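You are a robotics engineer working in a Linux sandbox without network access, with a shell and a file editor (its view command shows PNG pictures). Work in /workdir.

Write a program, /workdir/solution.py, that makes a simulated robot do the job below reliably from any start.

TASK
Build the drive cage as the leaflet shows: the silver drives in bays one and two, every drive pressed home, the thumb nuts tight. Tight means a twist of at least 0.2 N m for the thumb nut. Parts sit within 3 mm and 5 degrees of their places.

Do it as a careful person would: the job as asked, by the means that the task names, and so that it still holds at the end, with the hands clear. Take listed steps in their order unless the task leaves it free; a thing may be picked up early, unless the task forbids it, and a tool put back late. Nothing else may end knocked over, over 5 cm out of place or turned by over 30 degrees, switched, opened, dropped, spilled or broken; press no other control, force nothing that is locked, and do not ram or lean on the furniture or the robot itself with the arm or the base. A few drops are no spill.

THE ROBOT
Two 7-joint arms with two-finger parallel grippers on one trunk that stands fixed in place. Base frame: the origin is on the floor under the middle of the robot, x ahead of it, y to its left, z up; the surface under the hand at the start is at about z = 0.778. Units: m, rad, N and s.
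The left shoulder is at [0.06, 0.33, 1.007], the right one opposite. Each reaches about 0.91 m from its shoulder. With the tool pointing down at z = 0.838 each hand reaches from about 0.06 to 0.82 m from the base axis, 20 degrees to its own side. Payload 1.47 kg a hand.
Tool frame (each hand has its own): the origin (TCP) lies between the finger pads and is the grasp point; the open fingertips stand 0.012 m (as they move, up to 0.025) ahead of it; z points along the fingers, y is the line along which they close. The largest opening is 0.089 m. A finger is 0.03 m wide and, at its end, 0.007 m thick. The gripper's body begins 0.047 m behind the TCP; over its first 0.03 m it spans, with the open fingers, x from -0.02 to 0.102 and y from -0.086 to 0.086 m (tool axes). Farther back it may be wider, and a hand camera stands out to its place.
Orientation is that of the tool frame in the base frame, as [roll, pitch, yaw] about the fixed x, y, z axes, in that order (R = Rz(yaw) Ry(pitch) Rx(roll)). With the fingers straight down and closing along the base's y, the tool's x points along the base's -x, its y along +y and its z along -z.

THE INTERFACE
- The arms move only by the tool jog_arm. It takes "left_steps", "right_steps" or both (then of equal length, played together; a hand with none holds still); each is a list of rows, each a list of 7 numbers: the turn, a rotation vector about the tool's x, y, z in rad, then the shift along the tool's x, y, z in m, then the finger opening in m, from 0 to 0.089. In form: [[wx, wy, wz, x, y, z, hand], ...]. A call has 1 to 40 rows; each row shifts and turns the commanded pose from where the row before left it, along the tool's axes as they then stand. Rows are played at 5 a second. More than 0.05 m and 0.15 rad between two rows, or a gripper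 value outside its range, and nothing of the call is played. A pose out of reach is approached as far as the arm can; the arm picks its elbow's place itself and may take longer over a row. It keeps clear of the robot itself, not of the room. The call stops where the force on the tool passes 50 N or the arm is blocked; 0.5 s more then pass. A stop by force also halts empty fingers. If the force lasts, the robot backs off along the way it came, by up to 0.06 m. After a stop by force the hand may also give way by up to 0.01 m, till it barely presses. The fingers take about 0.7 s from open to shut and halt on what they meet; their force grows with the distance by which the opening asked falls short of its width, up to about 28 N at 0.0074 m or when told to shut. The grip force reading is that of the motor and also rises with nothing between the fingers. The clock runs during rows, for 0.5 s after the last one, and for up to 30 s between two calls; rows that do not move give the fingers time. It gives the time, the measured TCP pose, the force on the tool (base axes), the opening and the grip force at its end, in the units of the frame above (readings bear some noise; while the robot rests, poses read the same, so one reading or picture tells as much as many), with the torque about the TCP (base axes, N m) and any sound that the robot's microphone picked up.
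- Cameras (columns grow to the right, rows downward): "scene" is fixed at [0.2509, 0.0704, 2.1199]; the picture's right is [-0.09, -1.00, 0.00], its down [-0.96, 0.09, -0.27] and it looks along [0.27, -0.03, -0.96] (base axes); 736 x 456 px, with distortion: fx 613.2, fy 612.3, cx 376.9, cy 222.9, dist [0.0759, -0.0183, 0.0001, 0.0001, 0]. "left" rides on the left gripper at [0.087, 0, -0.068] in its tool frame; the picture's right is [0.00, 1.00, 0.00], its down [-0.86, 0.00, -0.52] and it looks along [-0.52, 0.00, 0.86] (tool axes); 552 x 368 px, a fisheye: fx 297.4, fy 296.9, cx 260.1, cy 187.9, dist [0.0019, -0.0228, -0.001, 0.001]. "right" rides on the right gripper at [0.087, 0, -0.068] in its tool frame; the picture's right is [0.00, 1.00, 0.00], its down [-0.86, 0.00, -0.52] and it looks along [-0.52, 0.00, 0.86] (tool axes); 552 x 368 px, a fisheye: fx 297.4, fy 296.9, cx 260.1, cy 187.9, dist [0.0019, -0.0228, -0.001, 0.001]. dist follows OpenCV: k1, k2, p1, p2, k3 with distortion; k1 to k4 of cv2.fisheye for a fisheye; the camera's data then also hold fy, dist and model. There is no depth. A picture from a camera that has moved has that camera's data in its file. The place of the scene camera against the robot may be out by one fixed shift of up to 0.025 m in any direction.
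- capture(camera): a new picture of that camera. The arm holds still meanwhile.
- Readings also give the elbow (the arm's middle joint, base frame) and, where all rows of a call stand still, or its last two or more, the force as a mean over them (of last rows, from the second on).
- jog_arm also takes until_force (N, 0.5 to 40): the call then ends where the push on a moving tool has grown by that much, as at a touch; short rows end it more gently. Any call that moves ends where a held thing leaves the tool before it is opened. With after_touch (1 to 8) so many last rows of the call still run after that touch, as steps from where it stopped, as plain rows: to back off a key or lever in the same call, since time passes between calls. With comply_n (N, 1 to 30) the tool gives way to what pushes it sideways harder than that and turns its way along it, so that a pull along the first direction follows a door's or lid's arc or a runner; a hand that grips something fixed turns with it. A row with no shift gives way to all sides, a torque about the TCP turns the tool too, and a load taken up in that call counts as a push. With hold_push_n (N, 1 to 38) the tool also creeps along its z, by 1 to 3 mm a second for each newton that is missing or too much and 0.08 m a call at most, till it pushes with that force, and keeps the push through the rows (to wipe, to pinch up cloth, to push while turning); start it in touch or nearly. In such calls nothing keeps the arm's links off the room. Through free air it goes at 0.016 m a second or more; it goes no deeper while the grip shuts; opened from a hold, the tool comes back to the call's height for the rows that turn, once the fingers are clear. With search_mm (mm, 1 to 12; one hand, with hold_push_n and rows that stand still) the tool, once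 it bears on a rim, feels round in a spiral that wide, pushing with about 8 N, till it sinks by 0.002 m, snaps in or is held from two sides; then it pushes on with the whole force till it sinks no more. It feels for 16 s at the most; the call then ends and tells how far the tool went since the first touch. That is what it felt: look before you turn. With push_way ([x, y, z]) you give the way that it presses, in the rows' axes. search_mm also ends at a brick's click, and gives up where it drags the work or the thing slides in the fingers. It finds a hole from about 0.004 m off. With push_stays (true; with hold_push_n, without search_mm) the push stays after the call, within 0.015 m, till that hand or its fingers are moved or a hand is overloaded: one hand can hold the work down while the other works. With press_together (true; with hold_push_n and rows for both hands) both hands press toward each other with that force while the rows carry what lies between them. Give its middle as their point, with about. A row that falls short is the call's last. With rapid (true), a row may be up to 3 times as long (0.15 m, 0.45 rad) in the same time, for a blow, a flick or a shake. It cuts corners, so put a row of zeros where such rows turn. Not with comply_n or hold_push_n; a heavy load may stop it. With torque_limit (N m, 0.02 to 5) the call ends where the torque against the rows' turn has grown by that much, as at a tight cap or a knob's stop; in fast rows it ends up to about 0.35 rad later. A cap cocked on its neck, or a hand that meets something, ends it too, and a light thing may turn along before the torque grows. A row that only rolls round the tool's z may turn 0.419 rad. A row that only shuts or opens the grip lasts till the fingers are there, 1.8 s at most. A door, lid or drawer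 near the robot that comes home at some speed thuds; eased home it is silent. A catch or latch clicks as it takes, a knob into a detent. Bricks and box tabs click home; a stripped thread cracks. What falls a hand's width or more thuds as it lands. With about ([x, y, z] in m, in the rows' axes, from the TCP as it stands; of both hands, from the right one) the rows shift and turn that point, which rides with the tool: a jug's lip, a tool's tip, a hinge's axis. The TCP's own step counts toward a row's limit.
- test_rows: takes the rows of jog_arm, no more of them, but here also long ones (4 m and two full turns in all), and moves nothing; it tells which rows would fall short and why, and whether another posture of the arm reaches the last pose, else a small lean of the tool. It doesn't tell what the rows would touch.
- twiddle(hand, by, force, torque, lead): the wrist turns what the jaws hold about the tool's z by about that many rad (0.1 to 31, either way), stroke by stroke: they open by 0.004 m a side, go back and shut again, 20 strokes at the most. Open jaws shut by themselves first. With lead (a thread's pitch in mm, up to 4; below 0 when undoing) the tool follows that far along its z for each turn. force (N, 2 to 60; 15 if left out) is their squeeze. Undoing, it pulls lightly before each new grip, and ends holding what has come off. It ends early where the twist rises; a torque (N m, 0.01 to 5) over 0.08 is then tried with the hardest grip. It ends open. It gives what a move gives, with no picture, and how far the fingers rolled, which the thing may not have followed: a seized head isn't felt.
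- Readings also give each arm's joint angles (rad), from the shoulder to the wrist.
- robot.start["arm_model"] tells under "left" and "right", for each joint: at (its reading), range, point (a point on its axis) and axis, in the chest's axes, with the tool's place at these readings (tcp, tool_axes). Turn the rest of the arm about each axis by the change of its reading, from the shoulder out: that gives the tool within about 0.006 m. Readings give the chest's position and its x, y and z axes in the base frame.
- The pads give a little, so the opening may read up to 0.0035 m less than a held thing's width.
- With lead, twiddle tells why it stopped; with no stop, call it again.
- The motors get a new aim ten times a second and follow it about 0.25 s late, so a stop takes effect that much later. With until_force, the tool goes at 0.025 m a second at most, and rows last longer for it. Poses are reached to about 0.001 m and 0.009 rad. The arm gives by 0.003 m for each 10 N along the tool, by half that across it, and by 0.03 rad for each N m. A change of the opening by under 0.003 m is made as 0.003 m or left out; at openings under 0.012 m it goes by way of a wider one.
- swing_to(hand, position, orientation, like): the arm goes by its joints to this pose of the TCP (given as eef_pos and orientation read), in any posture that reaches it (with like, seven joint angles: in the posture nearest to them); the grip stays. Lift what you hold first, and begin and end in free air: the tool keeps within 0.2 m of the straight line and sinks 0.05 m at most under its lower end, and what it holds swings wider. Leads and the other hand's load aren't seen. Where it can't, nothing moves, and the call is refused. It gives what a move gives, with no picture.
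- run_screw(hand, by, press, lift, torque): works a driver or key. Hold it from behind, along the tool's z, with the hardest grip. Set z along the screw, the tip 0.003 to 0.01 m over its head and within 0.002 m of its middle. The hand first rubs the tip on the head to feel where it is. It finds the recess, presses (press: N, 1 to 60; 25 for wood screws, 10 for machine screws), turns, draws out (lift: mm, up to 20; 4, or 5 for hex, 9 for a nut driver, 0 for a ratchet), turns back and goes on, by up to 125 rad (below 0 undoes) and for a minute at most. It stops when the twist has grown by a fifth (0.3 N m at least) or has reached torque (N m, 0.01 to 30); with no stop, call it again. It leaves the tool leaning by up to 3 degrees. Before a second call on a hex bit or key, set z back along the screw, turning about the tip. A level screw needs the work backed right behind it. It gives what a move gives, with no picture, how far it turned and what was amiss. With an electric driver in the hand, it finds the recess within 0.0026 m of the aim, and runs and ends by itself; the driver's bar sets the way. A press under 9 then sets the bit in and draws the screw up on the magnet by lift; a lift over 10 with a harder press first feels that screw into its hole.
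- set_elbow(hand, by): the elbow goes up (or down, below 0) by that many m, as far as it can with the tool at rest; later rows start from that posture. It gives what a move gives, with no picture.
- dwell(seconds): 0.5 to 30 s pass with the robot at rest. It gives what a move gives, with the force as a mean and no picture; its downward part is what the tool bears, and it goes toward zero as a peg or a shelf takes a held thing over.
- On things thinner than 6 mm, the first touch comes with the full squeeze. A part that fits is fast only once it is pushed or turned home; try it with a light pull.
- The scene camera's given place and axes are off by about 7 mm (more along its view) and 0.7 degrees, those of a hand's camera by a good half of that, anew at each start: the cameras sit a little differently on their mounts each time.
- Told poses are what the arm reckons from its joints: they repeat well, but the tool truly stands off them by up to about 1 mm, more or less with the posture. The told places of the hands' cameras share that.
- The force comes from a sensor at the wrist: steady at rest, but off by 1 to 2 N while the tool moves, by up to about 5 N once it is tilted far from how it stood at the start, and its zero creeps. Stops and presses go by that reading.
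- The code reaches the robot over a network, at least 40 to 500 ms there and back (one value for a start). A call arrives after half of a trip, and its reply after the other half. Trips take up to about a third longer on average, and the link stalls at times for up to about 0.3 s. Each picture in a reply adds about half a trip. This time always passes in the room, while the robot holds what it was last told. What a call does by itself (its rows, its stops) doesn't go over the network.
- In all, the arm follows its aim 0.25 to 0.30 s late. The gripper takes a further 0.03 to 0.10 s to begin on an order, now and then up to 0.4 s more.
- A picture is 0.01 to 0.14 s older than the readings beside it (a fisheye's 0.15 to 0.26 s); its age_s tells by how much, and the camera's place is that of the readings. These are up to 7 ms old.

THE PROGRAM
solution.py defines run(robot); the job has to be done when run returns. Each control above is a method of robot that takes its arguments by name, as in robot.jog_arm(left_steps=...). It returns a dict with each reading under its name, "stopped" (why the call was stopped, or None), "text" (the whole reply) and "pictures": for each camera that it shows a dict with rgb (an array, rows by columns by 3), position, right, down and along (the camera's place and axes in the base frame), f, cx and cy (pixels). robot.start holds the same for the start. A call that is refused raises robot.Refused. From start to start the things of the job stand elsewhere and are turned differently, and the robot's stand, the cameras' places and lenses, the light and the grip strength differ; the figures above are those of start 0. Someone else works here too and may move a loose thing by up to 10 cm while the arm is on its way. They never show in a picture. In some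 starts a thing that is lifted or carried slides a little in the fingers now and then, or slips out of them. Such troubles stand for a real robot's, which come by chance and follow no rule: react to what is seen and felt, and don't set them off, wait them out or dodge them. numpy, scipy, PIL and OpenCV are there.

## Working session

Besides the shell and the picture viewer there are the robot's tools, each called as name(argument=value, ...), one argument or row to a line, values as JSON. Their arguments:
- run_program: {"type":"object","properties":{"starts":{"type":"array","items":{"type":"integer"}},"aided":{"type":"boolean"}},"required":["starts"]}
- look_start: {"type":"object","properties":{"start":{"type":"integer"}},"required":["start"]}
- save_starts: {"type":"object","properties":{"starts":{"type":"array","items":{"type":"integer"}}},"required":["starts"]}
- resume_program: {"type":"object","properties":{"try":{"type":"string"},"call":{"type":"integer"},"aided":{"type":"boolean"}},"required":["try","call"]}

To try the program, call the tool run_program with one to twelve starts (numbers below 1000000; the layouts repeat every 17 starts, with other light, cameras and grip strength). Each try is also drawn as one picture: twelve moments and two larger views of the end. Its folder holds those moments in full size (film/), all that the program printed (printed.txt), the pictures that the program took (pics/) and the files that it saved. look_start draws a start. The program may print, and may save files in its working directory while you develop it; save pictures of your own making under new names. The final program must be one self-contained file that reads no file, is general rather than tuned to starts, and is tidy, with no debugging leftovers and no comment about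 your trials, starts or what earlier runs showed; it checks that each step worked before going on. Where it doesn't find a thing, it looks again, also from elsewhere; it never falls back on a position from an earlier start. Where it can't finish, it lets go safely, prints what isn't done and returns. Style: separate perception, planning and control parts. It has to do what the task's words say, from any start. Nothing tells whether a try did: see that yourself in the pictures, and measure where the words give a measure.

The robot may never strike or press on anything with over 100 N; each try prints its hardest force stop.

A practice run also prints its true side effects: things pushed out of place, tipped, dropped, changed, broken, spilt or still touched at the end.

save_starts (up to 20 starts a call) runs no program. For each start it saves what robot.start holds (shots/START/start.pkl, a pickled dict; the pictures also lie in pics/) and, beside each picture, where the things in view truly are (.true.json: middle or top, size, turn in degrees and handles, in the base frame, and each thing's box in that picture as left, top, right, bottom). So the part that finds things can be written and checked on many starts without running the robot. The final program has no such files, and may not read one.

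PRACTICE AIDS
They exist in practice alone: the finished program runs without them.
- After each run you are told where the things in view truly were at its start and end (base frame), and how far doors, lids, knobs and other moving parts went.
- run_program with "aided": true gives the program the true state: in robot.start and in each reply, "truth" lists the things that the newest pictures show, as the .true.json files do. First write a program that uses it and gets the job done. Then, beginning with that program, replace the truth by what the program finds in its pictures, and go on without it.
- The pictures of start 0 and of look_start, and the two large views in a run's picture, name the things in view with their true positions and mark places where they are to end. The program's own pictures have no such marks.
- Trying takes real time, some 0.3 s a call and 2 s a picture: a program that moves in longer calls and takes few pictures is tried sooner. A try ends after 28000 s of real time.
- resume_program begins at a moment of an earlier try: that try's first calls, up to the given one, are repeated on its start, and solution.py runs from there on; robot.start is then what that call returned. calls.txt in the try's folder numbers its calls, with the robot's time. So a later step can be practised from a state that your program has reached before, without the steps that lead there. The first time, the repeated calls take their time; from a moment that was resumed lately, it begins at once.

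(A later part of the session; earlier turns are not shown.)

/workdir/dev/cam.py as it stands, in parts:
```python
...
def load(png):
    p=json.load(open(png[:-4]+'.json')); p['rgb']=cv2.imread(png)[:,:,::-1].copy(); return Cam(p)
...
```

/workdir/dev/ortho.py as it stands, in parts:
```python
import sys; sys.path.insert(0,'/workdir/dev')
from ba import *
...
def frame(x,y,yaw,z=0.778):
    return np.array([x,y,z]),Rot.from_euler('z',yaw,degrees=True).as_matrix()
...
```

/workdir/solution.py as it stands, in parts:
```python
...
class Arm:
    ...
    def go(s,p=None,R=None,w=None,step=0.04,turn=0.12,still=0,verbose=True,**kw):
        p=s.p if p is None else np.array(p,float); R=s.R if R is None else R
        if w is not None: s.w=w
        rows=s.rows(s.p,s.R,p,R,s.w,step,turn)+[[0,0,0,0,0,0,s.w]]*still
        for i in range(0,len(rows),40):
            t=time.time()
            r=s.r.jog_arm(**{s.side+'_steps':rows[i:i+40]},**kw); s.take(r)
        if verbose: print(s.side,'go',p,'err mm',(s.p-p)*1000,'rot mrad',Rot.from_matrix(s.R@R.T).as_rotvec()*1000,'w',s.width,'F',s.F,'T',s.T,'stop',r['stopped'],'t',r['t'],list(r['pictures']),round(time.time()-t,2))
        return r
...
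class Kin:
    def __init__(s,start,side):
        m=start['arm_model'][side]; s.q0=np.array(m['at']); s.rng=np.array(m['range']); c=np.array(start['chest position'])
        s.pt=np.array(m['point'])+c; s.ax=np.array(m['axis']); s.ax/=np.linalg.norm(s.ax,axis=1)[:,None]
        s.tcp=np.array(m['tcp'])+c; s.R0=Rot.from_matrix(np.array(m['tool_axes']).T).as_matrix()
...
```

View /tmp/a.png

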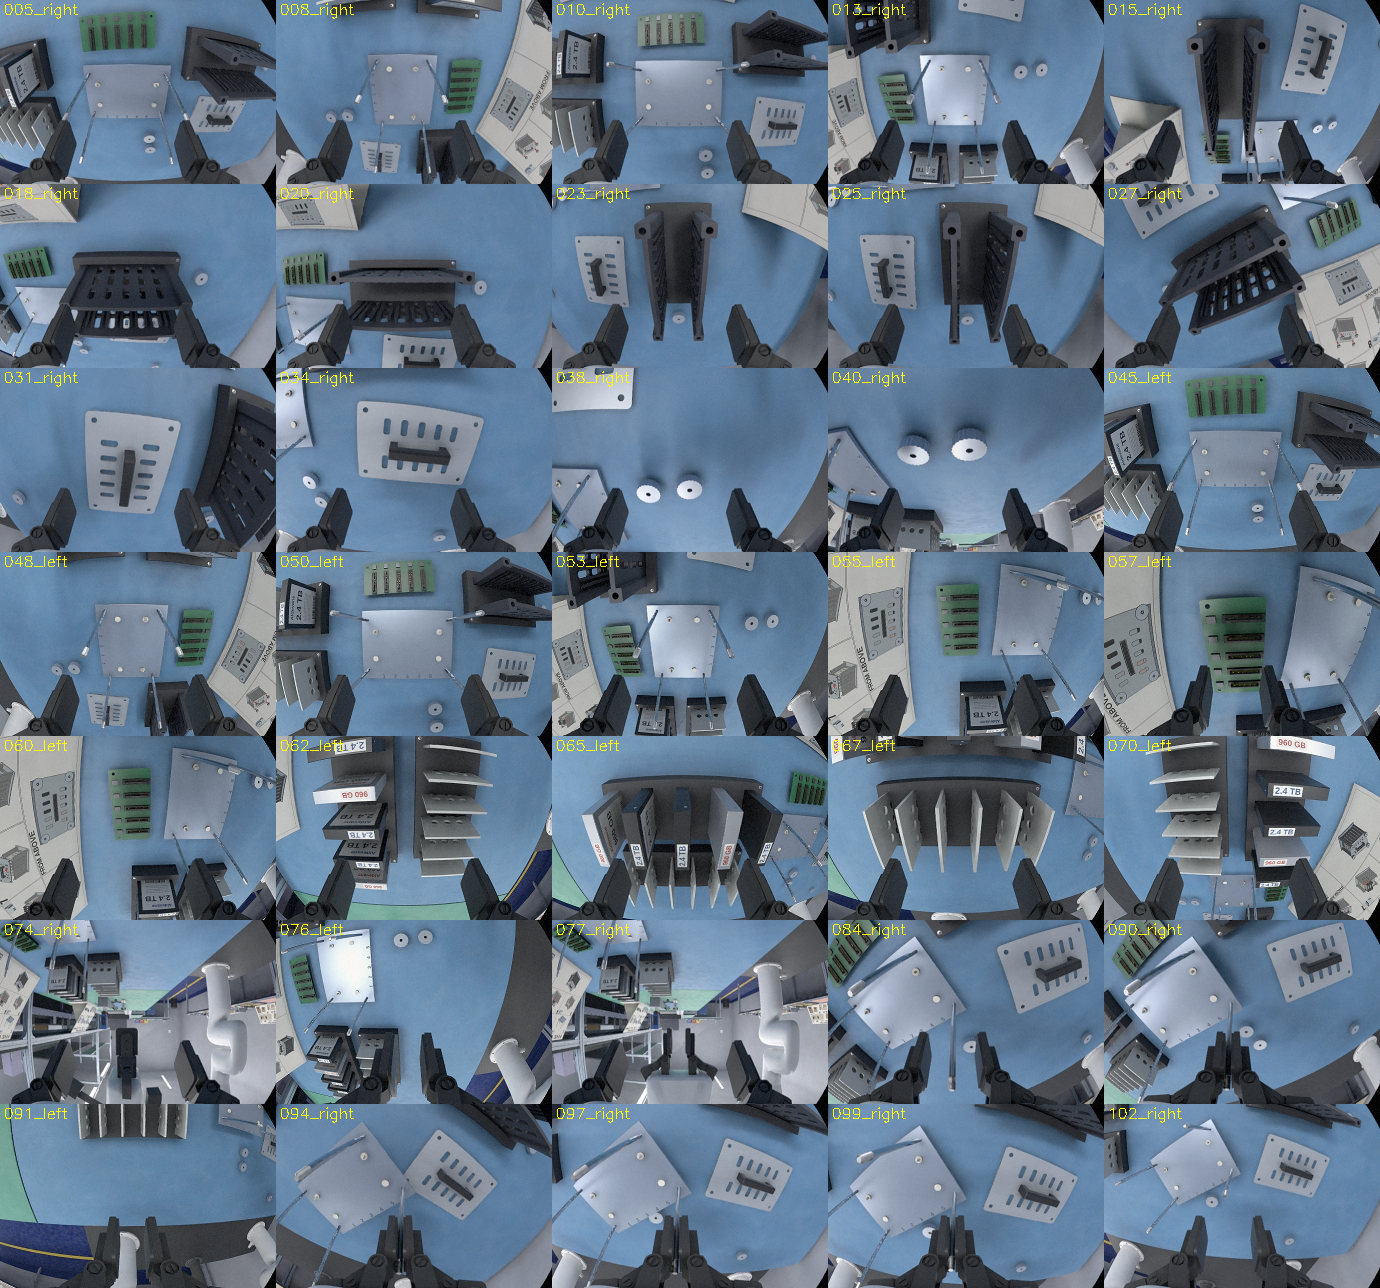

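```bash
mkdir -p /workdir/src && cd /workdir && cp solution.py dev/last_experiment.py && cat > src/00_geometry.py <<'E'
"""Builds the five-bay drive cage with two arms and their hand cameras.

Lengths are in mm, with z measured from the table top; poses are 4 x 4 matrices.
The parts of this file: geometry, models, perception, planning, control, the job.
"""
import itertools

import cv2
import numpy as np
from scipy.spatial.transform import Rotation

TABLE_HEIGHT = 778.0
X, Y, Z = np.eye(3)


class Trouble(Exception):
    """A step could not be done, or did not work."""


# ----------------------------------------------------------------------------
# Geometry
# ----------------------------------------------------------------------------

def make_pose(rotation=np.eye(3), position=(0, 0, 0)):
    pose = np.eye(4)
    pose[:3, :3], pose[:3, 3] = rotation, position
    return pose


def shift(x=0.0, y=0.0, z=0.0):
    return make_pose(position=(x, y, z))


def rotation_of(vector):
    return cv2.Rodrigues(np.array(vector, float))[0]


def turn(axis, degrees):
    return make_pose(rotation_of(axis * np.radians(degrees)))


def nudge(change):
    """The pose given by three shifts and a rotation vector."""
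    return make_pose(rotation_of(change[3:]), change[:3])


def inverse(pose):
    return make_pose(pose[:3, :3].T, -pose[:3, 3] @ pose[:3, :3])


def apply(pose, points):
    return np.asarray(points) @ pose[:3, :3].T + pose[:3, 3]


def unit(vectors):
    return vectors / np.maximum(np.linalg.norm(vectors, axis=-1, keepdims=True), 1e-9)


def difference(start, end):
    """The shift and rotation vector that lead from one pose to another, in the first one's axes."""
    step = inverse(start) @ end
    return np.r_[step[:3, 3], Rotation.from_matrix(step[:3, :3]).as_rotvec()]


def apart(first, second):
    """How far two poses differ, in mm and degrees."""
    change = difference(first, second)
    return np.linalg.norm(change[:3]), np.degrees(np.linalg.norm(change[3:]))


def yaw_of(pose):
    return np.degrees(np.arctan2(pose[1, 0], pose[0, 0]))


def tilt_of(pose):
    return np.degrees(np.arccos(np.clip(pose[2, 2], -1, 1)))


def tool_pose(position, heading=0.0, pitch=0.0, roll=0.0):
    """Fingers down and the camera side toward the heading; pitch swings the fingers that way."""
    return shift(*position) @ turn(Z, heading) @ turn(Y, -pitch) @ turn(X, roll + 180)


class Boxes:
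    """A set of boxes, each with a pose and three half sizes."""

    CORNERS = np.array(list(itertools.product((-1, 1), repeat=3)))

    def __init__(self, poses=(), halves=()):
        self.poses = np.reshape(poses, (-1, 4, 4))
        self.halves = np.reshape(halves, (-1, 3))

    @staticmethod
    def spanning(*spans):
        """Boxes along the axes, each given as its x, y and z ranges."""
        spans = np.sort(np.array(spans, float), axis=2)
        return Boxes([shift(*middle) for middle in spans.mean(2)], np.diff(spans, axis=2) / 2)

    def __add__(self, other):
        return Boxes(np.r_[self.poses, other.poses], np.r_[self.halves, other.halves])

    def moved(self, poses):
        """The boxes at one pose, or at each of several."""
        poses = np.reshape(poses, (-1, 1, 4, 4))
        return Boxes(poses @ self.poses, np.tile(self.halves, (len(poses), 1)))

    def grown(self, margin):
        return Boxes(self.poses, np.maximum(self.halves + margin, 0.05))

    def corners(self):
        local = self.halves[:, None] * self.CORNERS
        return local @ self.poses[:, :3, :3].transpose(0, 2, 1) + self.poses[:, None, :3, 3]

    def local(self, points):
        return (np.reshape(points, (1, -1, 3)) - self.poses[:, None, :3, 3]) @ self.poses[:, :3, :3]

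    def contain(self, points):
        return (np.abs(self.local(points)) < self.halves[:, None]).all(2).any(0)

    def hide(self, eye, points):
        """Which of the points lie behind a box as seen from the eye."""
        start = self.local(eye)
        way = self.local(points) - start
        way[np.abs(way) < 1e-9] = 1e-9
        middle, reach = -start / way, self.halves[:, None] / np.abs(way)
        enter, leave = (middle - reach).max(2), (middle + reach).min(2)
        return ((enter < leave) & (enter > 0) & (enter < 1)).any(0)

    def gap(self, other, enough=40.0):
        """The clearance to other boxes by separating axes; below zero they overlap."""
        between = other.poses[None, :, :3, 3] - self.poses[:, None, :3, 3]
        radii = np.linalg.norm(self.halves, axis=1)[:, None] + np.linalg.norm(other.halves, axis=1)
        mine, theirs = np.nonzero(np.linalg.norm(between, axis=2) - radii < enough)
        if not len(mine):
            return enough
        first = self.poses[mine, :3, :3].transpose(0, 2, 1)
        second = other.poses[theirs, :3, :3].transpose(0, 2, 1)
        crossed = np.cross(first[:, :, None], second[:, None]).reshape(-1, 9, 3)
        axes = np.concatenate([first, second, unit(crossed + 1e-6 * first[:, :1])], axis=1)
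        extents = np.concatenate([first * self.halves[mine, :, None],
                                  second * other.halves[theirs, :, None]], axis=1)
        gaps = (np.abs(axes @ between[mine, theirs, :, None])[..., 0]
                - np.abs(axes @ extents.transpose(0, 2, 1)).sum(2))
        return min(enough, gaps.max(1).min())
E
cat > src/10_models.py <<'E'


# ----------------------------------------------------------------------------
# Models: what the parts, the racks and the gripper measure
# ----------------------------------------------------------------------------

class Shape:
    """Solid boxes, and samples along the edges that show in a picture.

    A sample holds a point, its tangent, the normals of the two faces that meet there,
    and a radius if it stands for the outline of a round post.
    """

    def __init__(self, spacing=6.0):
        self.spacing = spacing
        self.boxes = Boxes()
        self.samples = np.zeros((0, 13))

    def solid(self, *spans):
        self.boxes += Boxes.spanning(spans)

    def line(self, start, end, face, other_face=None, radius=0.0):
        start, end = np.array(start, float), np.array(end, float)
        count = max(1, round(np.linalg.norm(end - start) / self.spacing))
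        points = start + (np.arange(count)[:, None] + 0.5) / count * (end - start)
        rest = np.r_[unit(end - start), face, face if other_face is None else other_face, radius]
        self.samples = np.r_[self.samples, np.c_[points, np.tile(rest, (count, 1))]]

    def edges(self, *spans, trim=0.0):
        """The edges of a box, or the outline of a mark if one span is a signed face."""
        spans = np.sort(np.array(spans, float), axis=1)
        for along in range(3):
            first, second = (along + 1) % 3, (along + 2) % 3
            for i, j in itertools.product((0, 1), repeat=2):
                ends = np.zeros((2, 3))
                ends[:, along] = spans[along] + [trim, -trim]
                ends[:, first], ends[:, second] = spans[first, i], spans[second, j]
                if ends[1, along] - ends[0, along] > 3.5:
                    self.line(*ends, np.eye(3)[first] * (2 * i - 1), np.eye(3)[second] * (2 * j - 1))

    def block(self, *spans, trim=0.0):
        self.solid(*spans)
        self.edges(*spans, trim=trim)

    def mark(self, centre, across, along, face):
        """A rectangle on a face, given by its two half sides."""
        for side, run in ((across, along), (along, across)):
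            for sign in (-1, 1):
                self.line(centre + sign * side - run, centre + sign * side + run, face)

    def ring(self, centre, radius, face, rim=False):
        """A circle on a face: a hole, or with rim the end of a cylinder."""
        across = np.roll(face, 1)
        count = max(8, 4 * round(np.pi * radius / self.spacing))
        for angle in np.arange(count) * 2 * np.pi / count:
            out = across * np.cos(angle) + np.cross(face, across) * np.sin(angle)
            point, tangent = np.array(centre) + radius * out, np.cross(face, out)
            self.line(point - 0.1 * tangent, point + 0.1 * tangent, face, out if rim else face)

    def post(self, x, y, bottom, top, radius):
        self.solid((x - 0.7 * radius, x + 0.7 * radius), (y - 0.7 * radius, y + 0.7 * radius), (bottom, top))
        for side in (-radius, radius):
            self.line((x, y, bottom + 1), (x, y, top - 1), 0 * Z, radius=side)

    def joined(self, other, pose):
        whole = Shape()
        whole.boxes = self.boxes + other.boxes.moved(pose)
        samples = other.samples.copy()
        samples[:, :12] = (samples[:, :12].reshape(-1, 3) @ pose[:3, :3].T).reshape(-1, 12)
        samples[:, :3] += pose[:3, 3]
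        whole.samples = np.r_[self.samples, samples]
        return whole

    def outline(self, pose, eye):
        """The samples' points and tangents at a pose, and which of them face the eye."""
        eye = apply(inverse(pose), eye)
        points, tangents, face, other_face = (self.samples[:, i:i + 3] for i in (0, 3, 6, 9))
        radius = self.samples[:, 12:]
        sight = unit(eye - points)
        facing = np.maximum((face * sight).sum(1), (other_face * sight).sum(1)) > 0.12
        facing = (facing | (radius[:, 0] != 0)) & (np.abs((tangents * sight).sum(1)) < 0.96)
        points = points + radius * unit(np.cross(tangents, sight))
        return apply(pose, points), tangents @ pose[:3, :3].T, facing


BAYS = (-40, -20, 0, 20, 40)
GROOVES = (-50, -30, -10, 10, 30, 50)
RODS = tuple(itertools.product((-66, 66), (-42, 42)))
ROD_TOP = 130.0


def floor_shape():
    shape = Shape()
    shape.block((-76, 76), (-58, 58), (0, 4))
    for x, y in RODS:
        shape.post(x, y, 4, 115, 2.15)
        shape.post(x, y, 115, ROD_TOP, 2.5)
    for x, y in itertools.product((-52, 52), (-22, 22)):
        shape.ring((x, y, 10), 4.5, Z, rim=True)
    return shape


def backplane_shape():
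    shape = Shape()
    shape.block((-58, 58), (-29, 29), (0, 1.6))
    for x in BAYS:
        shape.block((x - 4, x + 4), (-27, 11), (1.6, 3))
        shape.solid((x - 1.5, x + 1.5), (-24, 8), (3, 10))
        shape.mark(np.array([x, 20.5, 3.6]), 3.5 * X, 4.5 * Y, Z)
    for x in (-52, 52):
        shape.ring((x, 22, 1.6), 1.85, Z)
    return shape


def wall_shape():
    shape = Shape()
    shape.block((-59.5, 59.5), (-1, 4), (0, 110))
    for x in (-66, 66):
        shape.block((x - 6.5, x + 6.5), (-6.5, 6.5), (0, 110))
        shape.ring((x, 0, 110), 2.8, Z)
        shape.ring((x, 0, 0), 2.8, -Z)
    return shape


def divider_shape():
    shape = Shape()
    shape.block((-1.5, 1.5), (-38, 38), (0, 80))
    for side, y, z in itertools.product((-1, 1), (-20, 0, 20), (40, 62)):
        shape.ring((1.5 * side, y, z), 5.5, side * X)
    return shape


def drive_shape():
    shape = Shape()
    shape.block((-7.5, 7.5), (-35, 35), (0, 100))
    shape.mark(np.array([0, -13.5, 100]), 5 * X, 15.5 * Y, Z)
    return shape


def cover_shape():
    shape = Shape()
    shape.block((-76, 76), (-52, 52), (0, 3), trim=5)
    shape.block((-35, 35), (-6, 6), (21, 29))
    for x in (-31, 31):
        shape.solid((x - 4, x + 4), (-6, 6), (3, 21))
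    for x, y in RODS:
        shape.ring((x, y, 3), 2.75, Z)
    for x, y, side in itertools.product(BAYS, (-24, 24), (-1, 1)):
        shape.line((x + 3.75 * side, y - 6, 3), (x + 3.75 * side, y + 6, 3), Z)
        shape.line((x - 1, y + 9.5 * side, 3), (x + 1, y + 9.5 * side, 3), Z)
    return shape


def nut_shape():
    shape = Shape()
    shape.post(0, 0, 3, 14, 12.6)
    shape.ring((0, 0, 14), 12.5, Z, rim=True)
    shape.ring((0, 0, 3), 12.5, -Z, rim=True)
    shape.ring((0, 0, 14), 2.7, Z)
    return shape


def rack_shape(length, width, height):
    shape = Shape(8.0)
    shape.block((-length / 2, length / 2), (-width / 2, width / 2), (0, height))
    return shape


def fingertip(opening):
    """How far the fingertips stand ahead of the tool's origin."""
    return np.sqrt(54 ** 2 - (opening / 2 - 9) ** 2) - 29


def finger_shape(opening):
    shape, tip = Shape(3.0), fingertip(opening)
    for side in (-1, 1):
        inner = side * opening / 2
        shape.block((-15, 15), (inner, inner + 7 * side), (tip - 40, tip), trim=1.5)
        shape.solid((-15, 15), (inner, inner + 12 * side), (tip - 40, tip - 7))
    return shape
E
cat > src/20_perception.py <<'E'


# ----------------------------------------------------------------------------
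# Perception: fitting the models' edges to pictures of the hand cameras
# ----------------------------------------------------------------------------

FIXED = np.zeros(6)
FLAT = np.array([10, 10, 0, 0, 0, 0.2])
FREE = np.array([10, 10, 10, 0.2, 0.2, 0.2])
ARM_ERROR = np.array([0.3, 0.3, 0.3, 0.001, 0.001, 0.001])
MOUNT_ERROR = np.array([4, 4, 4, 0.008, 0.008, 0.008])


class Thing:
    """A shape at a pose: in the base frame, or in the tool frame of the hand that holds it."""

    def __init__(self, name, shape, pose, holder=None):
        self.name, self.shape, self.pose, self.holder = name, shape, pose, holder

    def at(self, pose):
        return Thing(self.name, self.shape, pose, self.holder)

    def pose_in(self, view):
        return self.pose if self.holder is None else view.tools[self.holder] @ self.pose


def picture_pose(picture):
    axes = np.array([picture["right"], picture["down"], picture["along"]]).T
    position = np.array(picture["position"]) * 1000 - TABLE_HEIGHT * Z
    return make_pose(Rotation.from_matrix(axes).as_matrix(), position)


class Camera:
    """A fisheye camera on a hand. Its pose is the mount in the tool frame, as calibrated."""

    def __init__(self, side, picture, tool):
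        self.side = side
        self.focal = np.array([picture["f"], picture["fy"]])
        self.centre = np.array([picture["cx"], picture["cy"]])
        self.distortion = np.r_[1, picture["dist"]][::-1]
        self.size = np.array(picture["rgb"].shape[1::-1])
        self.told_mount = inverse(tool) @ picture_pose(picture)
        self.pose = self.told_mount.copy()
        pixels = np.stack(np.meshgrid(*(np.arange(n) for n in self.size)), -1)
        offsets = (pixels - self.centre) / self.focal
        angles = np.linspace(0, 1.3, 200)
        angle = np.interp(np.linalg.norm(offsets, axis=2), self.bent(angles), angles)[..., None]
        rays = np.concatenate([unit(offsets) * np.sin(angle), np.cos(angle)], axis=2)
        self.pixel_axes = [unit(np.gradient(rays, axis=axis)).astype(np.float32) for axis in (1, 0)]

    def bent(self, angle):
        return angle * np.polyval(self.distortion, angle * angle)

    def project(self, points):
        radius = np.hypot(points[..., 0], points[..., 1]) + 1e-9
        scale = self.bent(np.minimum(np.arctan2(radius, points[..., 2]), 1.3)) / radius
        return points[..., :2] * scale[..., None] * self.focal + self.centre

    def shows(self, pixels, border=4):
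        inside = ((pixels >= border) & (pixels <= self.size - 1 - border)).all(-1)
        return inside & (np.linalg.norm((pixels - self.centre) / self.focal, axis=-1) < 1.0)


def sample(image, pixels):
    rows = np.asarray(pixels, np.float32).reshape(len(pixels), -1, 2)
    values = cv2.remap(image, rows, None, cv2.INTER_LINEAR, borderMode=cv2.BORDER_REPLICATE)
    return values.reshape(np.shape(pixels)[:-1] + image.shape[2:])


def pairs_of(first, second):
    """The six distinct products of a symmetric form in two vectors."""
    i, j = [0, 1, 2, 0, 0, 1], [0, 1, 2, 1, 2, 2]
    return first[..., i] * second[..., j]


class View:
    """A picture with where the hands were. Its pose is that of the hand that took it."""

    def __init__(self, camera, picture, tools, hands):
        self.camera, self.hands = camera, hands
        self.pose = picture_pose(picture) @ inverse(camera.told_mount)
        self.other_tools = dict(tools)
        self.image = cv2.GaussianBlur((picture["rgb"].astype(np.float32) / 255) ** 0.75, (0, 0), 0.7)
        across, down = (cv2.Sobel(self.image, -1, dx, 1 - dx) / 8 for dx in (1, 0))
        self.tensor = np.stack([(across * across).sum(2), (across * down).sum(2), (down * down).sum(2)], 2)
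        self.noise = 6 * np.median(self.tensor[..., 0] + self.tensor[..., 2]) + 2e-5

    @property
    def tools(self):
        return {**self.other_tools, self.camera.side: self.pose}

    @property
    def eye(self):
        return self.pose @ self.camera.pose

    def project(self, points):
        return self.camera.project(apply(inverse(self.eye), points))

    def screens(self, things):
        """The boxes that may hide something in this view."""
        return sum((thing.shape.boxes.moved(thing.pose_in(self)) for thing in things), self.hands).grown(1.0)

    def visible(self, thing, screens):
        pose, eye = thing.pose_in(self), self.eye[:3, 3]
        points, _, seen = thing.shape.outline(pose, eye)
        seen &= self.camera.shows(self.project(points))
        screens = screens + thing.shape.boxes.moved(pose).grown(-0.3)
        seen[seen] = ~screens.hide(eye, points[seen] + 0.8 * unit(eye - points[seen]))
        return seen

    def edge_field(self, blur):
        """Per pixel, a quadratic form that tells how well a direction in space fits the edge there."""
        xx, xy, yy = np.moveaxis(self.tensor, 2, 0)
        peak = cv2.dilate(xx + yy, np.ones((5, 5))) + self.noise
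        gain = np.hypot(1, blur / 0.8)
        cosine, sine = (gain * cv2.GaussianBlur(part / peak, (0, 0), blur)[..., None] for part in (xx - yy, 2 * xy))
        limit = np.maximum(1, np.hypot(cosine, sine))
        right, down = (axes @ self.eye[:3, :3].T.astype(np.float32) for axes in self.camera.pixel_axes)
        form = (cosine * (pairs_of(down, down) - pairs_of(right, right))
                - sine * (pairs_of(right, down) + pairs_of(down, right)))
        return (form / limit * np.float32([1, 1, 1, 2, 2, 2])).astype(np.float32)

    def match(self, points, tangents, reach):
        """Looks for the edge nearest to each sample, within so many pixels.

        Gives its offset in pixels, its strength from 0 to 1, and how the sample's own
        offset grows with a shift in space.
        """
        sideways = unit(np.cross(points - self.eye[:3, 3], tangents))
        pixel, ahead, beside = self.project(points + 0.1 * np.array([0 * points, tangents, sideways]))
        along = unit(ahead - pixel)
        normal = along[:, ::-1] * [1, -1]
        steps = np.arange(-np.ceil(2 * reach) - 1, np.ceil(2 * reach) + 2) / 2
        profile = pixel[:, None] + steps[:, None] * normal[:, None]
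        tensor = sum(sample(self.tensor, profile + k * along[:, None]) for k in (-1.2, 0, 1.2)) / 3
        nx, ny = normal.T[..., None]
        energy = tensor[..., 0] * nx * nx + 2 * tensor[..., 1] * nx * ny + tensor[..., 2] * ny * ny
        clean = np.maximum(energy - 2 * (tensor[..., 0] + tensor[..., 2] - energy), 0)[:, 1:-1]
        size = np.sqrt(np.maximum(energy, 0))
        before, middle, after = size[:, :-2], size[:, 1:-1], size[:, 2:]
        strength = clean / (clean + self.noise) * ((middle >= before) & (middle > after))
        merit = strength * middle ** 0.3 * np.exp(-(steps[1:-1] / reach) ** 2)
        best = np.arange(len(points)), merit.argmax(1)
        fraction = (after - before)[best] / np.maximum(2 * (2 * middle - before - after)[best], 1e-9)
        offset = steps[1:-1][best[1]] + np.clip(fraction, -0.5, 0.5) / 2
        return offset, strength[best], sideways * ((beside - pixel) * normal).sum(1, keepdims=True) / 0.1


def sightings(views, things, others):
    """For each view and thing, the edge samples that nothing hides."""
    found = []
    for view, thing in itertools.product(views, things):
        seen = view.visible(thing, view.screens(t for t in (*things, *others) if t is not thing))
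        if seen.any():
            found.append((view, thing, seen))
    return found


def measure(view, thing, seen, reach):
    points, tangents, _ = thing.shape.outline(thing.pose_in(view), view.eye[:3, 3])
    return (points[seen], *view.match(points[seen], tangents[seen], reach))


def refine(views, freedoms, others=(), reaches=(5, 4, 3, 2, 2)):
    """Moves things, and views and cameras too if listed, till the edges agree with the pictures.

    freedoms gives for each how far it may be from its present pose, along and about its own axes.
    """
    things = [item for item in freedoms if isinstance(item, Thing)]
    columns = {item: 6 * index + np.arange(6) for index, item in enumerate(freedoms)}
    starts = {item: item.pose for item in freedoms}
    stiffness = 1 / np.maximum(np.concatenate(list(freedoms.values())), 1e-6) ** 2
    for index, reach in enumerate(reaches):
        if index % 3 == 0:
            seen_samples = sightings(views, things, others)
        matrix = np.diag(stiffness)
        vector = stiffness * np.concatenate([difference(item.pose, starts[item]) for item in freedoms])
        for view, thing, seen in seen_samples:
            points, offset, strength, gradient = measure(view, thing, seen, reach)
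            frames = [(thing, thing.pose_in(view), 1), (view.camera, view.eye, -1)]
            if thing.holder != view.camera.side:
                frames.append((view, view.pose, -1))
            frames = [frame for frame in frames if frame[0] in columns]
            slopes = []
            for _, pose, sign in frames:
                local = sign * gradient @ pose[:3, :3]
                slopes += [local, np.cross(apply(inverse(pose), points), local)]
            slopes = np.hstack(slopes)
            weights = strength / (1 + (offset / (0.3 * reach)) ** 2)
            used = np.concatenate([columns[frame[0]] for frame in frames])
            matrix[np.ix_(used, used)] += slopes.T * weights @ slopes
            vector[used] += slopes.T @ (weights * offset)
        change = np.linalg.solve(matrix, vector)
        for item in freedoms:
            item.pose = item.pose @ nudge(change[columns[item]])


def support(views, thing, others=()):
    """The share of a thing's visible edges that the pictures bear out, and how many samples that is of."""
    scores = [np.zeros(0)]
    for view, _, seen in sightings(views, [thing], others):
        _, offset, strength, _ = measure(view, thing, seen, 2)
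        scores.append(strength * np.exp(-(offset / 1.2) ** 2))
    scores = np.concatenate(scores)
    return scores.sum() / (len(scores) + 3), len(scores)
E
cat > dev/build.py <<'E'
import glob,sys
def source(): return ''.join(open(f).read() for f in sorted(glob.glob('/workdir/src/*.py')))
if __name__=='__main__':
    s=source()
    for extra in sys.argv[1:]: s+='\n\n'+open(extra).read()
    open('/workdir/solution.py','w').write(s); compile(s,'solution.py','exec'); print(len(s.splitlines()),'lines')
E
cat > dev/off.py <<'E'
"""offline helpers: from off import * gives the program's names too"""
import sys,json,glob,time,pickle; sys.path.insert(0,'/workdir/dev')
import build
open('/tmp/sol_mod.py','w').write(build.source()); sys.path.insert(0,'/tmp')
from sol_mod import *
np.set_printoptions(precision=2,suppress=True,linewidth=200)
def pic(f):
    p=json.load(open(f[:-4]+'.json')); p['rgb']=cv2.imread(f)[:,:,::-1].copy(); return p
def start_of(n): return pickle.load(open(f'/workdir/shots/{n%17}/start.pkl','rb'))
def rtool(r,side): return make_pose(Rotation.from_euler('xyz',r[side+'_orientation']).as_matrix(),np.array(r[side+'_eef_pos'])*1000-778*Z)
def cams(n,run=None):
    s=start_of(n); return {k:Camera(k,pic(f'{run}/pics/000_{k}.png') if run else s['pictures'][k],rtool(s,k)) for k in ('left','right')}
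def view(C,f,w=None):
    k='left' if 'left' in f.split('/')[-1] else 'right'; v=View(C[k],pic(f),{},Boxes()); v.file=f; v.w=w
    if w is not None and 'hand_boxes' in globals(): v.hands=hand_boxes(w).moved(v.pose)
    return v
def overlay(v,things,others=(),scale=3,crop=None,g=1.0,reach=2,pad=12):
    im=cv2.resize(np.clip(v.image**g*255,0,255).astype(np.uint8)[:,:,::-1],None,fx=scale,fy=scale,interpolation=cv2.INTER_CUBIC).copy(); allp=[]
    for _,t,seen in sightings([v],things,others):
        P,off,st,_=measure(v,t,seen,reach); T=t.shape.outline(t.pose_in(v),v.eye[:3,3])[1][seen]
        a=v.project(P); d=unit(v.project(P+0.1*T)-a); allp.append(a)
        for ai,di,o,s in zip(a,d,off,st):
            q=s*np.exp(-(o/1.2)**2); c=(0,255,0) if q>0.5 else (0,255,255) if q>0.2 else (0,0,255)
            p0,p1=(((ai+k*di+0.5)*scale-0.5)*16 for k in (-0.9,0.9)); cv2.line(im,tuple(p0.astype(int)),tuple(p1.astype(int)),c,1,cv2.LINE_AA,4)
    if crop is None and allp:
        a=np.concatenate(allp); crop=[*np.maximum(a.min(0)-pad,0),*(a.max(0)+pad)]
    if crop is not None and crop!='all':
        x0,y0,x1,y1=(int(c*scale) for c in crop); im=im[y0:y1,x0:x1]
    return im
def sheet(ims,out='/tmp/a.png',width=1400):
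    rows=[[]]
    for i in ims:
        i=cv2.copyMakeBorder(i[:,:width-3],0,3,0,3,0)
        if sum(j.shape[1] for j in rows[-1])+i.shape[1]>width: rows.append([])
        rows[-1].append(i)
    R=[]
    for r in rows:
        H=max(i.shape[0] for i in r); R.append(np.hstack([cv2.copyMakeBorder(i,0,H-i.shape[0],0,0,0) for i in r]))
    W=max(r.shape[1] for r in R); cv2.imwrite(out,np.vstack([cv2.copyMakeBorder(r,0,0,0,W-r.shape[1],0) for r in R]))
def fmt(p): return f'({p[0,3]:.1f},{p[1,3]:.1f},{p[2,3]:.1f}) yaw {yaw_of(p):.1f} tilt {tilt_of(p):.1f}'
def truths(n): return json.load(open(f'/workdir/shots/{n%17}/pics/000_scene.true.json'))['things']
def ortho(v,pose,ax,val,ur,vr,s=5,g=1,grid=10):
    u=np.arange(ur[0]*s,ur[1]*s+1)/s; w=np.arange(vr[1]*s,vr[0]*s-1,-1)/s
    U,V=np.meshgrid(u,w); W=np.full_like(U,val)
    vs=v if isinstance(v,list) else [v]
    P=apply(pose,np.stack({'z':(U,V,W),'y':(U,W,V),'x':(W,U,V)}[ax],-1))
    im=np.mean([cv2.remap(x.image[:,:,::-1].copy(),x.project(P).astype(np.float32),None,cv2.INTER_CUBIC) for x in vs],0)
    im=np.clip(im,0,1)**g; lo,hi=np.percentile(im,[0.5,99.5]); im=np.clip((im-lo)/(hi-lo)*255,0,255).astype(np.uint8).copy()
    for a in range(int(np.ceil(ur[0]/grid))*grid,int(ur[1])+1,grid):
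        cv2.putText(im,str(a),(int((a-ur[0])*s)-8,10),0,0.35,(0,255,255),1)
        for b in range(int(np.ceil(vr[0]/grid))*grid,int(vr[1])+1,grid):
            cv2.drawMarker(im,(int((a-ur[0])*s),int((vr[1]-b)*s)),(0,0,255),cv2.MARKER_CROSS,5,1)
    for b in range(int(np.ceil(vr[0]/grid))*grid,int(vr[1])+1,grid): cv2.putText(im,str(b),(0,int((vr[1]-b)*s)+4),0,0.35,(0,255,255),1)
    return im
E
cat > /tmp/t.py <<'E'
import sys; sys.path.insert(0,'/workdir/dev')
from off import *
for n in range(6):
    C=cams(n); print(n,[ (C[k].told_mount[:3,3],C[k].told_mount[:3,2]*1000,C[k].centre,C[k].focal) for k in C])
for t in truths(2): print(t['name'],t['centre'],t['yaw'])
E
python3 /tmp/t.py
```

```text
0 [(array([ 86.5 ,   0.92, -68.  ]), array([-517.76,   -1.49,  855.53]), array([260.1, 187.9]), array([297.4, 296.9])), (array([ 86.63,   0.27, -67.13]), array([-517.75,   -1.23,  855.53]), array([260.1, 187.9]), array([297.4, 296.9]))]
1 [(array([ 86.8 ,   0.69, -67.7 ]), array([-516.52,   -1.33,  856.28]), array([260.1, 187.9]), array([297.4, 296.9])), (array([ 86.5 ,   0.21, -67.6 ]), array([-516.57,    0.02,  856.25]), array([260.1, 187.9]), array([297.4, 296.9]))]
2 [(array([ 86.84,  -1.21, -67.82]), array([-519.08,   -0.94,  854.73]), array([260.1, 187.9]), array([297.4, 296.9])), (array([ 86.7 ,  -0.22, -67.3 ]), array([-518.23,   -1.83,  855.24]), array([260.1, 187.9]), array([297.4, 296.9]))]
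3 [(array([ 87.06,  -0.73, -68.04]), array([-516.02,   -0.64,  856.58]), array([260.1, 187.9]), array([297.4, 296.9])), (array([ 86.77,   0.01, -67.57]), array([-516.63,   -0.59,  856.21]), array([260.1, 187.9]), array([297.4, 296.9]))]
4 [(array([ 86.4 ,  -1.28, -67.66]), array([-518.94,    0.64,  854.81]), array([260.1, 187.9]), array([297.4, 296.9])), (array([ 86.7 ,  -0.48, -67.7 ]), array([-518.75,   -0.2 ,  854.92]), array([260.1, 187.9]), array([297.4, 296.9]))]
5 [(array([ 86.  ,   0.76, -67.7 ]), array([-516.8 ,   -0.38,  856.1 ]), array([260.1, 187.9]), array([297.4, 296.9])), (array([ 85.9 ,   0.04, -67.2 ]), array([-517.61,    0.74,  855.62]), array([260.1, 187.9]), array([297.4, 296.9]))]
cage floor [0.547, 0.038, 0.843] -90.0
backplane [0.662, 0.052, 0.793] -87.0
grooved wall [0.604, -0.145, 0.837] -90.0
grooved wall [0.656, -0.145, 0.837] 90.0
divider [0.49, 0.385, 0.822] -90.0
divider [0.49, 0.349, 0.822] -90.0
divider [0.49, 0.313, 0.822] -90.0
divider [0.49, 0.277, 0.822] -90.0
divider [0.49, 0.241, 0.822] -90.0
divider [0.49, 0.205, 0.822] -90.0
cage cover [0.481, -0.18, 0.792] -97.0
flash drive [0.615, 0.249, 0.832] -90.0
flash drive [0.615, 0.387, 0.832] -90.0
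disk drive [0.615, 0.203, 0.832] -90.0
disk drive [0.615, 0.295, 0.832] -90.0
disk drive [0.615, 0.341, 0.832] -90.0
```

```bash
cd /workdir && cat >> src/10_models.py <<'E'


def hand_boxes(opening):
    """The gripper with its camera and wrist, in the tool frame."""
    tip, knuckle = fingertip(opening), np.interp(opening, (0, 20, 50, 89), (50, 61, 74, 86))
    spans = [((-24, 31), (-50, 50), (-80, -45)), ((-38, 38), (-50, 50), (-150, -70)),
             ((-58, -33), (-25, 25), (-122, -78)), ((74, 111), (-16, 16), (-104, -60)),
             ((37, 90), (-16, 16), (-135, -85)), ((-42, 42), (-42, 42), (-295, -150))]
    for side in (-1, 1):
        inner = side * opening / 2
        spans += [((-15, 15), (inner, inner + 7 * side), (tip - 7, tip)),
                  ((-15, 15), (inner, inner + 12 * side), (tip - 40, tip - 7)),
                  ((-15, 15), (inner, inner + 24 * side), (tip - 60, tip - 36)),
                  ((-13, 13), (inner, side * knuckle), (-85, tip - 52))]
    return Boxes.spanning(*spans)
E
cat > src/40_planning.py <<'E'


# ----------------------------------------------------------------------------
# Planning: reach, clearance and routes
# ----------------------------------------------------------------------------

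class Kinematics:
    """An arm's joints, from the model that the robot gives, solved with the elbow upright."""

    MOVING = [0, 1, 3, 4, 5, 6]

    def __init__(self, start, side):
        model = start["arm_model"][side]
        chest = np.array(start["chest position"]) * 1000 - TABLE_HEIGHT * Z
        self.zero, self.limits = np.array(model["at"]), np.array(model["range"])
        self.points, self.axes = np.array(model["point"]) * 1000 + chest, unit(np.array(model["axis"]))
        rotation = Rotation.from_matrix(np.array(model["tool_axes"]).T).as_matrix()
        self.tool = make_pose(rotation, np.array(model["tcp"]) * 1000 + chest)

    def forward(self, joints):
        """The tool's pose, and a point and the direction of each joint's axis."""
        rotation, offset, points, axes = np.eye(3), np.zeros(3), [], []
        for point, axis, angle in zip(self.points, self.axes, joints - self.zero):
            points.append(rotation @ point + offset)
            axes.append(rotation @ axis)
            rotation = rotation @ rotation_of(axis * angle)
            offset = points[-1] - rotation @ point
        return make_pose(rotation, offset) @ self.tool, np.array(points), np.array(axes)

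    def guess(self, pose):
        wrist = pose[:3, 3] - 247 * pose[:3, 2] - self.points[0]
        bend = np.interp(np.linalg.norm(wrist), (250, 450, 640), (0.7, 1.4, 2.4))
        joints = np.array([-np.arctan2(wrist[1], wrist[0]), bend - 1.5, 0, bend, 0, 1.5, 0])
        for index, goal, moved in ((4, -pose[:3, 2], lambda tool: -tool[:3, 2]),
                                   (5, -pose[:3, 2], lambda tool: -tool[:3, 2]),
                                   (6, pose[:3, 0], lambda tool: tool[:3, 0])):
            tool, _, axes = self.forward(joints)
            now, wanted = np.cross(axes[index], moved(tool)), np.cross(axes[index], goal)
            joints[index] += np.arctan2(np.cross(now, wanted) @ axes[index], now @ wanted)
        return joints

    def solve(self, pose, near=None):
        """The joints for a pose, or None where it lies out of easy reach."""
        joints = self.guess(pose) if near is None else near * [1, 1, 0, 1, 1, 1, 1]
        for _ in range(30):
            tool, points, axes = self.forward(joints)
            error = np.r_[pose[:3, 3] - tool[:3, 3], 300 * cv2.Rodrigues(pose[:3, :3] @ tool[:3, :3].T)[0][:, 0]]
            if np.linalg.norm(error) < 0.5:
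                if near is None:
                    joints[[4, 6]] = (joints[[4, 6]] + np.pi) % (2 * np.pi) - np.pi
                return joints if self.ease(joints) > 0 else None
            slopes = np.c_[np.cross(axes, tool[:3, 3] - points), 300 * axes][self.MOVING]
            step = np.linalg.solve(slopes @ slopes.T + 30 * np.eye(6), slopes @ error)
            joints[self.MOVING] += step * min(1, 0.5 / np.abs(step).max())
        return None

    def ease(self, joints):
        """How far the joints are from their limits, a straight elbow and a straight wrist, in rad."""
        return min((joints - self.limits[:, 0]).min() - 0.1, (self.limits[:, 1] - joints).min() - 0.1,
                   2.52 - joints[3], joints[3] - 0.45, joints[5] - 0.3, 2.6 - joints[5])

    def links(self, joints):
        """Boxes round the upper arm, the forearm and the wrist."""
        points = self.forward(joints)[1]
        poses, halves = [], []
        for start, end, radius in ((points[1], points[3], 60), (points[3], points[5], 50), (points[5], points[6], 42)):
            along = unit(end - start)
            across = unit(np.cross(along, Z + 1e-3 * X))
            poses.append(make_pose(np.c_[along, across, np.cross(along, across)], (start + end) / 2))
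            halves.append((np.linalg.norm(end - start) / 2 + 0.8 * radius, radius, radius))
        return Boxes(poses, halves)


def glide(start, end, stride=40.0, swing=7.0):
    """Evenly spaced poses along the straight way from one pose to another, the first left out."""
    change, (length, angle) = difference(start, end), apart(start, end)
    count = int(max(1, np.ceil(length / stride), np.ceil(angle / swing)))
    return [start @ nudge(change * step / count) for step in range(1, count + 1)]


def at_height(pose, height):
    return shift(z=height - pose[2, 3]) @ pose


def aim(camera, target, distance, heading, pitch=0.0, roll=0.0):
    """The tool pose from which the camera has the target in the middle of its picture."""
    pose = tool_pose((0, 0, 0), heading, pitch, roll)
    return shift(*(target - apply(pose @ camera.pose, distance * Z))) @ pose
E
cat > src/60_control.py <<'E'


# ----------------------------------------------------------------------------
# Control: the robot's calls
# ----------------------------------------------------------------------------

class Dropped(Trouble):
    """The held part left the fingers."""


class Arm:
    """One arm with its gripper and camera. target is the pose last commanded, pose the one measured."""

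    def __init__(self, rig, side):
        self.rig, self.side, self.held = rig, side, None
        start = rig.robot.start
        self.read(start)
        self.target, self.opening = self.pose, min(self.width, 89.0)
        self.kinematics = Kinematics(start, side)
        self.camera = Camera(side, start["pictures"][side], self.pose)

    def read(self, reply):
        value = lambda name: np.array(reply[f"{self.side}_{name}"], float)
        rotation = Rotation.from_euler("xyz", value("orientation")).as_matrix()
        self.pose = make_pose(rotation, value("eef_pos") * 1000 - TABLE_HEIGHT * Z)
        self.width, self.joints = float(value("width")) * 1000, value("joint angles")
        self.force = value("wrist_force")

    def play(self, poses, opening=None, rest=0, **options):
        """Leads the tool through the poses and then rests for some rows. Tells why it stopped, if it did."""
        if opening is not None:
            self.opening = float(np.clip(opening, 0, 89))
        poses = [self.target, *poses]
        poses += poses[-1:] * rest
        changes = [difference(a, b) for a, b in zip(poses, poses[1:])]
        rows = [[*change[3:].tolist(), *(change[:3] / 1000).tolist(), self.opening / 1000] for change in changes]
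        stopped = None
        for first in range(0, len(rows), 40):
            stopped = self.rig.call("jog_arm", **{f"{self.side}_steps": rows[first:first + 40]}, **options)["stopped"]
            if stopped:
                break
        self.target = poses[-1]
        if stopped or apart(self.target, self.pose)[0] > 3:
            self.target = self.pose
        if self.held is not None and (self.width < 1 or "left the tool" in (stopped or "")):
            raise Dropped(f"the {self.held.name} slipped out of the {self.side} hand")
        return stopped

    def swing(self, pose, joints):
        self.rig.call("swing_to", hand=self.side, like=joints.tolist(),
                      position=((pose[:3, 3] + TABLE_HEIGHT * Z) / 1000).tolist(),
                      orientation=Rotation.from_matrix(pose[:3, :3]).as_euler("xyz").tolist())
        self.target = self.pose

    def look(self):
        picture = self.rig.call("capture", camera=self.side)["pictures"][self.side]
        arms = self.rig.arms.values()
        hands = sum((hand_boxes(arm.width).moved(arm.pose) for arm in arms), Boxes())
        return View(self.camera, picture, {arm.side: arm.pose for arm in arms}, hands)


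class Rig:
    """The robot with both arms, which take their readings from every reply."""

    def __init__(self, robot):
        self.robot, self.text = robot, ""
        self.arms = {side: Arm(self, side) for side in ("left", "right")}

    def call(self, name, **arguments):
        try:
            reply = getattr(self.robot, name)(**arguments)
        except self.robot.Refused as refusal:
            raise Trouble(f"{name} was refused: {refusal}") from refusal
        for arm in self.arms.values():
            arm.read(reply)
        self.text = reply["text"]
        return reply
E
cat > dev/rec.py <<'E'
import pickle as _pickle, time as _time
np.set_printoptions(precision=2,suppress=True,linewidth=200)
LOG=open('log.txt','w'); REC={'shots':[]}; NCALL=[0]; NOW=[0]
def log(*a): print(f'[{NCALL[0]} {NOW[0]:.0f}s]',*a,file=LOG,flush=True)
def fmt(p): return f'({p[0,3]:.1f},{p[1,3]:.1f},{p[2,3]:.1f}) yaw {yaw_of(p):.1f} tilt {tilt_of(p):.1f}'
_call=Rig.call
def call(self,name,**a):
    NCALL[0]+=1
    r=_call(self,name,**a); NOW[0]=r['t']; self.reply=r
    if name=='capture':
        REC['shots'].append(dict(n=NCALL[0],side=a['camera'],tools={k:m.pose for k,m in self.arms.items()},targets={k:m.target for k,m in self.arms.items()},widths={k:m.width for k,m in self.arms.items()},joints={k:m.joints for k,m in self.arms.items()},mounts={k:m.camera.pose for k,m in self.arms.items()},truth=r.get('truth'),picture={k:v for k,v in r['pictures'][a['camera']].items() if k!='rgb'}))
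        REC['start']={k:v for k,v in self.robot.start.items() if k not in('pictures','truth')}
        _pickle.dump(REC,open('rec.pkl','wb'))
    return r
Rig.call=call
E
cat > /tmp/exp.py <<'E'
def goto(arm,goal,opening=None):
    k=arm.kinematics; q0=k.solve(arm.target,arm.joints); q1=k.solve(goal)
    if q1 is None: log('unreachable',fmt(goal)); return False
    if q0 is None: q0=arm.joints
    L=apart(arm.target,goal)[0]; n=int(max(1,np.ceil(L/40),np.ceil(np.abs(q1-q0).max()/0.07)))
    ps=[make_pose(k.forward(q0+(q1-q0)*i/n)[0][:3,:3],arm.target[:3,3]+(goal[:3,3]-arm.target[:3,3])*i/n) for i in range(1,n)]+[goal]
    out=[]; p=arm.target
    for g in ps: out+=glide(p,g,45,8); p=g
    arm.play(out,opening,rest=3); log(arm.side,fmt(goal),'err',difference(goal,arm.pose)*[1,1,1,1e3,1e3,1e3],'q',arm.joints,'plan',q1); return True
def run(robot):
    rig=Rig(robot); park={}
    for s,a in rig.arms.items():
        a.play(glide(a.target,at_height(a.target,350)))
    for s,a in rig.arms.items():
        g=1 if s=='left' else -1; park[s]=tool_pose((380,330*g,300)); a.swing(park[s],a.kinematics.solve(park[s]))
    for s,a in rig.arms.items():
        g=1 if s=='left' else -1
        for (x,y,d,h,p,w) in [(420,330,320,0,25,60),(680,300,320,0,35,60),(680,40,320,0,35,60),(520,0,300,70,10,60),(420,30,320,0,25,60),(520,120,300,-70,10,60)]:
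            if goto(a,aim(a.camera,np.array([x,y*g,0.]),d,h*g,p),w):
                v=a.look(); log('   mount',difference(a.pose,v.pose)*[1,1,1,1e3,1e3,1e3])
        goto(a,park[s])
E
python3 dev/build.py dev/rec.py /tmp/exp.py; cat > /tmp/t.py <<'E'
import sys; sys.path.insert(0,'/workdir/dev')
from off import *
s=start_of(0); k=Kinematics(s,'right'); rng=np.random.default_rng(0); t=time.time(); bad=0;n=0
for i in range(300):
    q=np.array([rng.uniform(-1,1),rng.uniform(-.6,1),0,rng.uniform(.6,2.4),rng.uniform(-2,2),rng.uniform(.4,2.4),rng.uniform(-2.9,2.9)])
    p=k.forward(q)[0]; r=k.solve(p)
    if r is None or np.abs(r-q).max()>0.05: bad+=1; print(q,r) if bad<8 else 0
print(bad,time.time()-t)
for x in (600,700,740,760,780): print(x,k.solve(tool_pose((x,-330,40))))
C=cams(0)
for (x,y,d,h,p,w) in [(420,330,320,0,25,60),(680,300,320,0,35,60),(680,40,320,0,35,60),(520,0,300,70,10,60),(420,30,320,0,25,60),(520,120,300,-70,10,60)]:
    g=aim(C['right'],np.array([x,-y,0.]),d,-h,p); print(fmt(g),k.solve(g))
E
python3 /tmp/t.py
```

```text
749 lines
[-0.19 -0.28  0.    0.76  0.32  1.    1.  ] None
[ 0.78 -0.24  0.    0.82 -0.85  1.57  0.31] None
[-0.98 -0.02  0.    0.74  0.61  0.95  1.18] None
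[ 0.89 -0.4   0.    2.16 -1.76  1.16 -0.41] None
[ 0.75  0.16  0.    2.24  1.06  2.23 -2.16] None
[-0.54  0.6   0.    1.76  0.9   0.57 -0.85] None
[ 0.5  -0.46  0.    1.37 -0.41  0.8   2.54] None
38 0.4599893093109131
600 [0.   0.42 0.   1.94 0.   0.78 0.  ]
700 None
740 None
760 None
780 None
(404.3,-330.1,220.7) yaw 0.0 tilt 155.0 None
(626.2,-300.1,214.6) yaw 0.0 tilt 145.0 None
(626.2,-40.1,214.6) yaw 0.0 tilt 145.0 [ 0.53  0.23  0.    1.89 -0.58  0.56  0.95]
(531.8,-32.7,198.6) yaw -70.0 tilt 170.0 [ 0.63  0.33  0.    1.59 -0.18  1.28  1.91]
(404.3,-30.1,220.7) yaw 0.0 tilt 155.0 [ 0.84 -0.26  0.    2.33 -0.44  0.82  1.1 ]
(532.0,-87.4,198.6) yaw 70.0 tilt 170.0 [ 0.43  0.11  0.    1.92  0.15  1.   -0.87]
```

```bash
cd /workdir && python3 - <<'E'
import re
f='src/40_planning.py'; s=open(f).read()
s=s.replace("""(250, 450, 640), (0.7, 1.4, 2.4))
        joints = np.array([-np.arctan2(wrist[1], wrist[0]), bend - 1.5, 0, bend, 0, 1.5, 0])""","""(300, 550, 720), (2.7, 1.9, 0.8))
        joints = np.array([-np.arctan2(wrist[1], wrist[0]), 1.9 - bend, 0, bend, 0, 1.2, 0])""")
s=s.replace("2.52 - joints[3], joints[3] - 0.45, joints[5] - 0.3, 2.6 - joints[5])","joints[3] - 0.65, 2.95 - joints[3], joints[5] - 0.2, 2.6 - joints[5])")
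open(f,'w').write(s)
E
sed -i 's/rng.uniform(.6,2.4)/rng.uniform(.8,2.8)/; s/(420,330,320,0,25,60),(680,300,320,0,35,60),(680,40,320,0,35,60),(520,0,300,70,10,60),(420,30,320,0,25,60),(520,120,300,-70,10,60)/(400,330,340,0,12,60),(660,300,340,0,22,60),(660,40,340,0,25,60),(520,0,320,70,10,60),(400,30,340,0,15,60),(520,120,320,-70,10,60)/' /tmp/t.py /tmp/exp.py; python3 /tmp/t.py
```

```text
[-0.83  0.73  0.    2.37 -1.04  2.15 -2.56] None
[-0.19 -0.28  0.    0.98  0.32  1.    1.  ] None
[-0.92  0.57  0.    2.03 -1.89  1.84 -2.81] None
[-0.65  0.02  0.    0.93  0.9   0.58 -0.61] None
[ 0.75  0.16  0.    2.63  1.06  2.23 -2.16] None
[-0.54  0.51  0.    2.19 -1.22  2.34  0.99] None
[ 0.9  -0.55  0.    0.93 -1.89  1.73 -1.62] None
22 0.37090277671813965
600 [0.   0.42 0.   1.94 0.   0.78 0.  ]
700 [0.   0.73 0.   1.42 0.   0.99 0.  ]
740 [0.   0.9  0.   1.13 0.   1.11 0.  ]
760 [0.   1.01 0.   0.93 0.   1.2  0.  ]
780 None
(440.9,-330.2,237.5) yaw 0.0 tilt 168.0 [-0.   -0.49  0.    2.43 -0.    1.   -0.  ]
(659.1,-300.2,241.0) yaw 0.0 tilt 158.0 [ 0.06  0.14  0.    1.86 -0.03  0.76  0.07]
(646.5,-40.2,240.6) yaw 0.0 tilt 155.0 [ 0.52  0.33  0.    1.61 -0.28  0.84  0.67]
(534.2,-39.5,217.2) yaw -70.0 tilt 170.0 [ 0.62  0.31  0.    1.56 -0.17  1.32  1.89]
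(428.4,-30.2,239.3) yaw 0.0 tilt 165.0 [ 0.76 -0.15  0.    2.12 -0.21  0.99  0.86]
(534.5,-80.6,217.2) yaw 70.0 tilt 170.0 [ 0.44  0.11  0.    1.86  0.14  1.05 -0.85]
```

```bash
cd /workdir && python3 - <<'E'
f='src/40_planning.py'; s=open(f).read()
s=s.replace("""        joints = np.array([-np.arctan2(wrist[1], wrist[0]), 1.9 - bend, 0, bend, 0, 1.2, 0])""","""        lean = 1.6 - np.arcsin(unit(wrist)[2]) - 0.54 * bend
        joints = np.array([-np.arctan2(wrist[1], wrist[0]), lean, 0, bend, 0, 1.2, 0])""")
open(f,'w').write(s)
E
python3 /tmp/t.py | head -9; python3 dev/build.py dev/rec.py /tmp/exp.py
```

```text
[ 0.64  0.34  0.    1.75 -0.98  0.55 -2.8 ] None
[ 0.87  0.02  0.    1.13  1.51  2.19 -2.62] None
[ 0.9  -0.55  0.    0.93 -1.89  1.73 -1.62] None
[-0.47  0.91  0.    1.02  1.08  0.44 -1.53] None
[ 0.72  0.13  0.    1.05  1.41  2.03 -2.11] None
[-0.52 -0.59  0.    0.87  1.96  0.89 -2.66] [ 2.5  -0.38  0.    0.86 -1.76  0.79 -1.65]
6 0.3193240165710449
600 [ 0.    0.42  0.    1.94 -0.    0.78  0.  ]
700 [0.   0.73 0.   1.42 0.   0.99 0.  ]
750 lines
```

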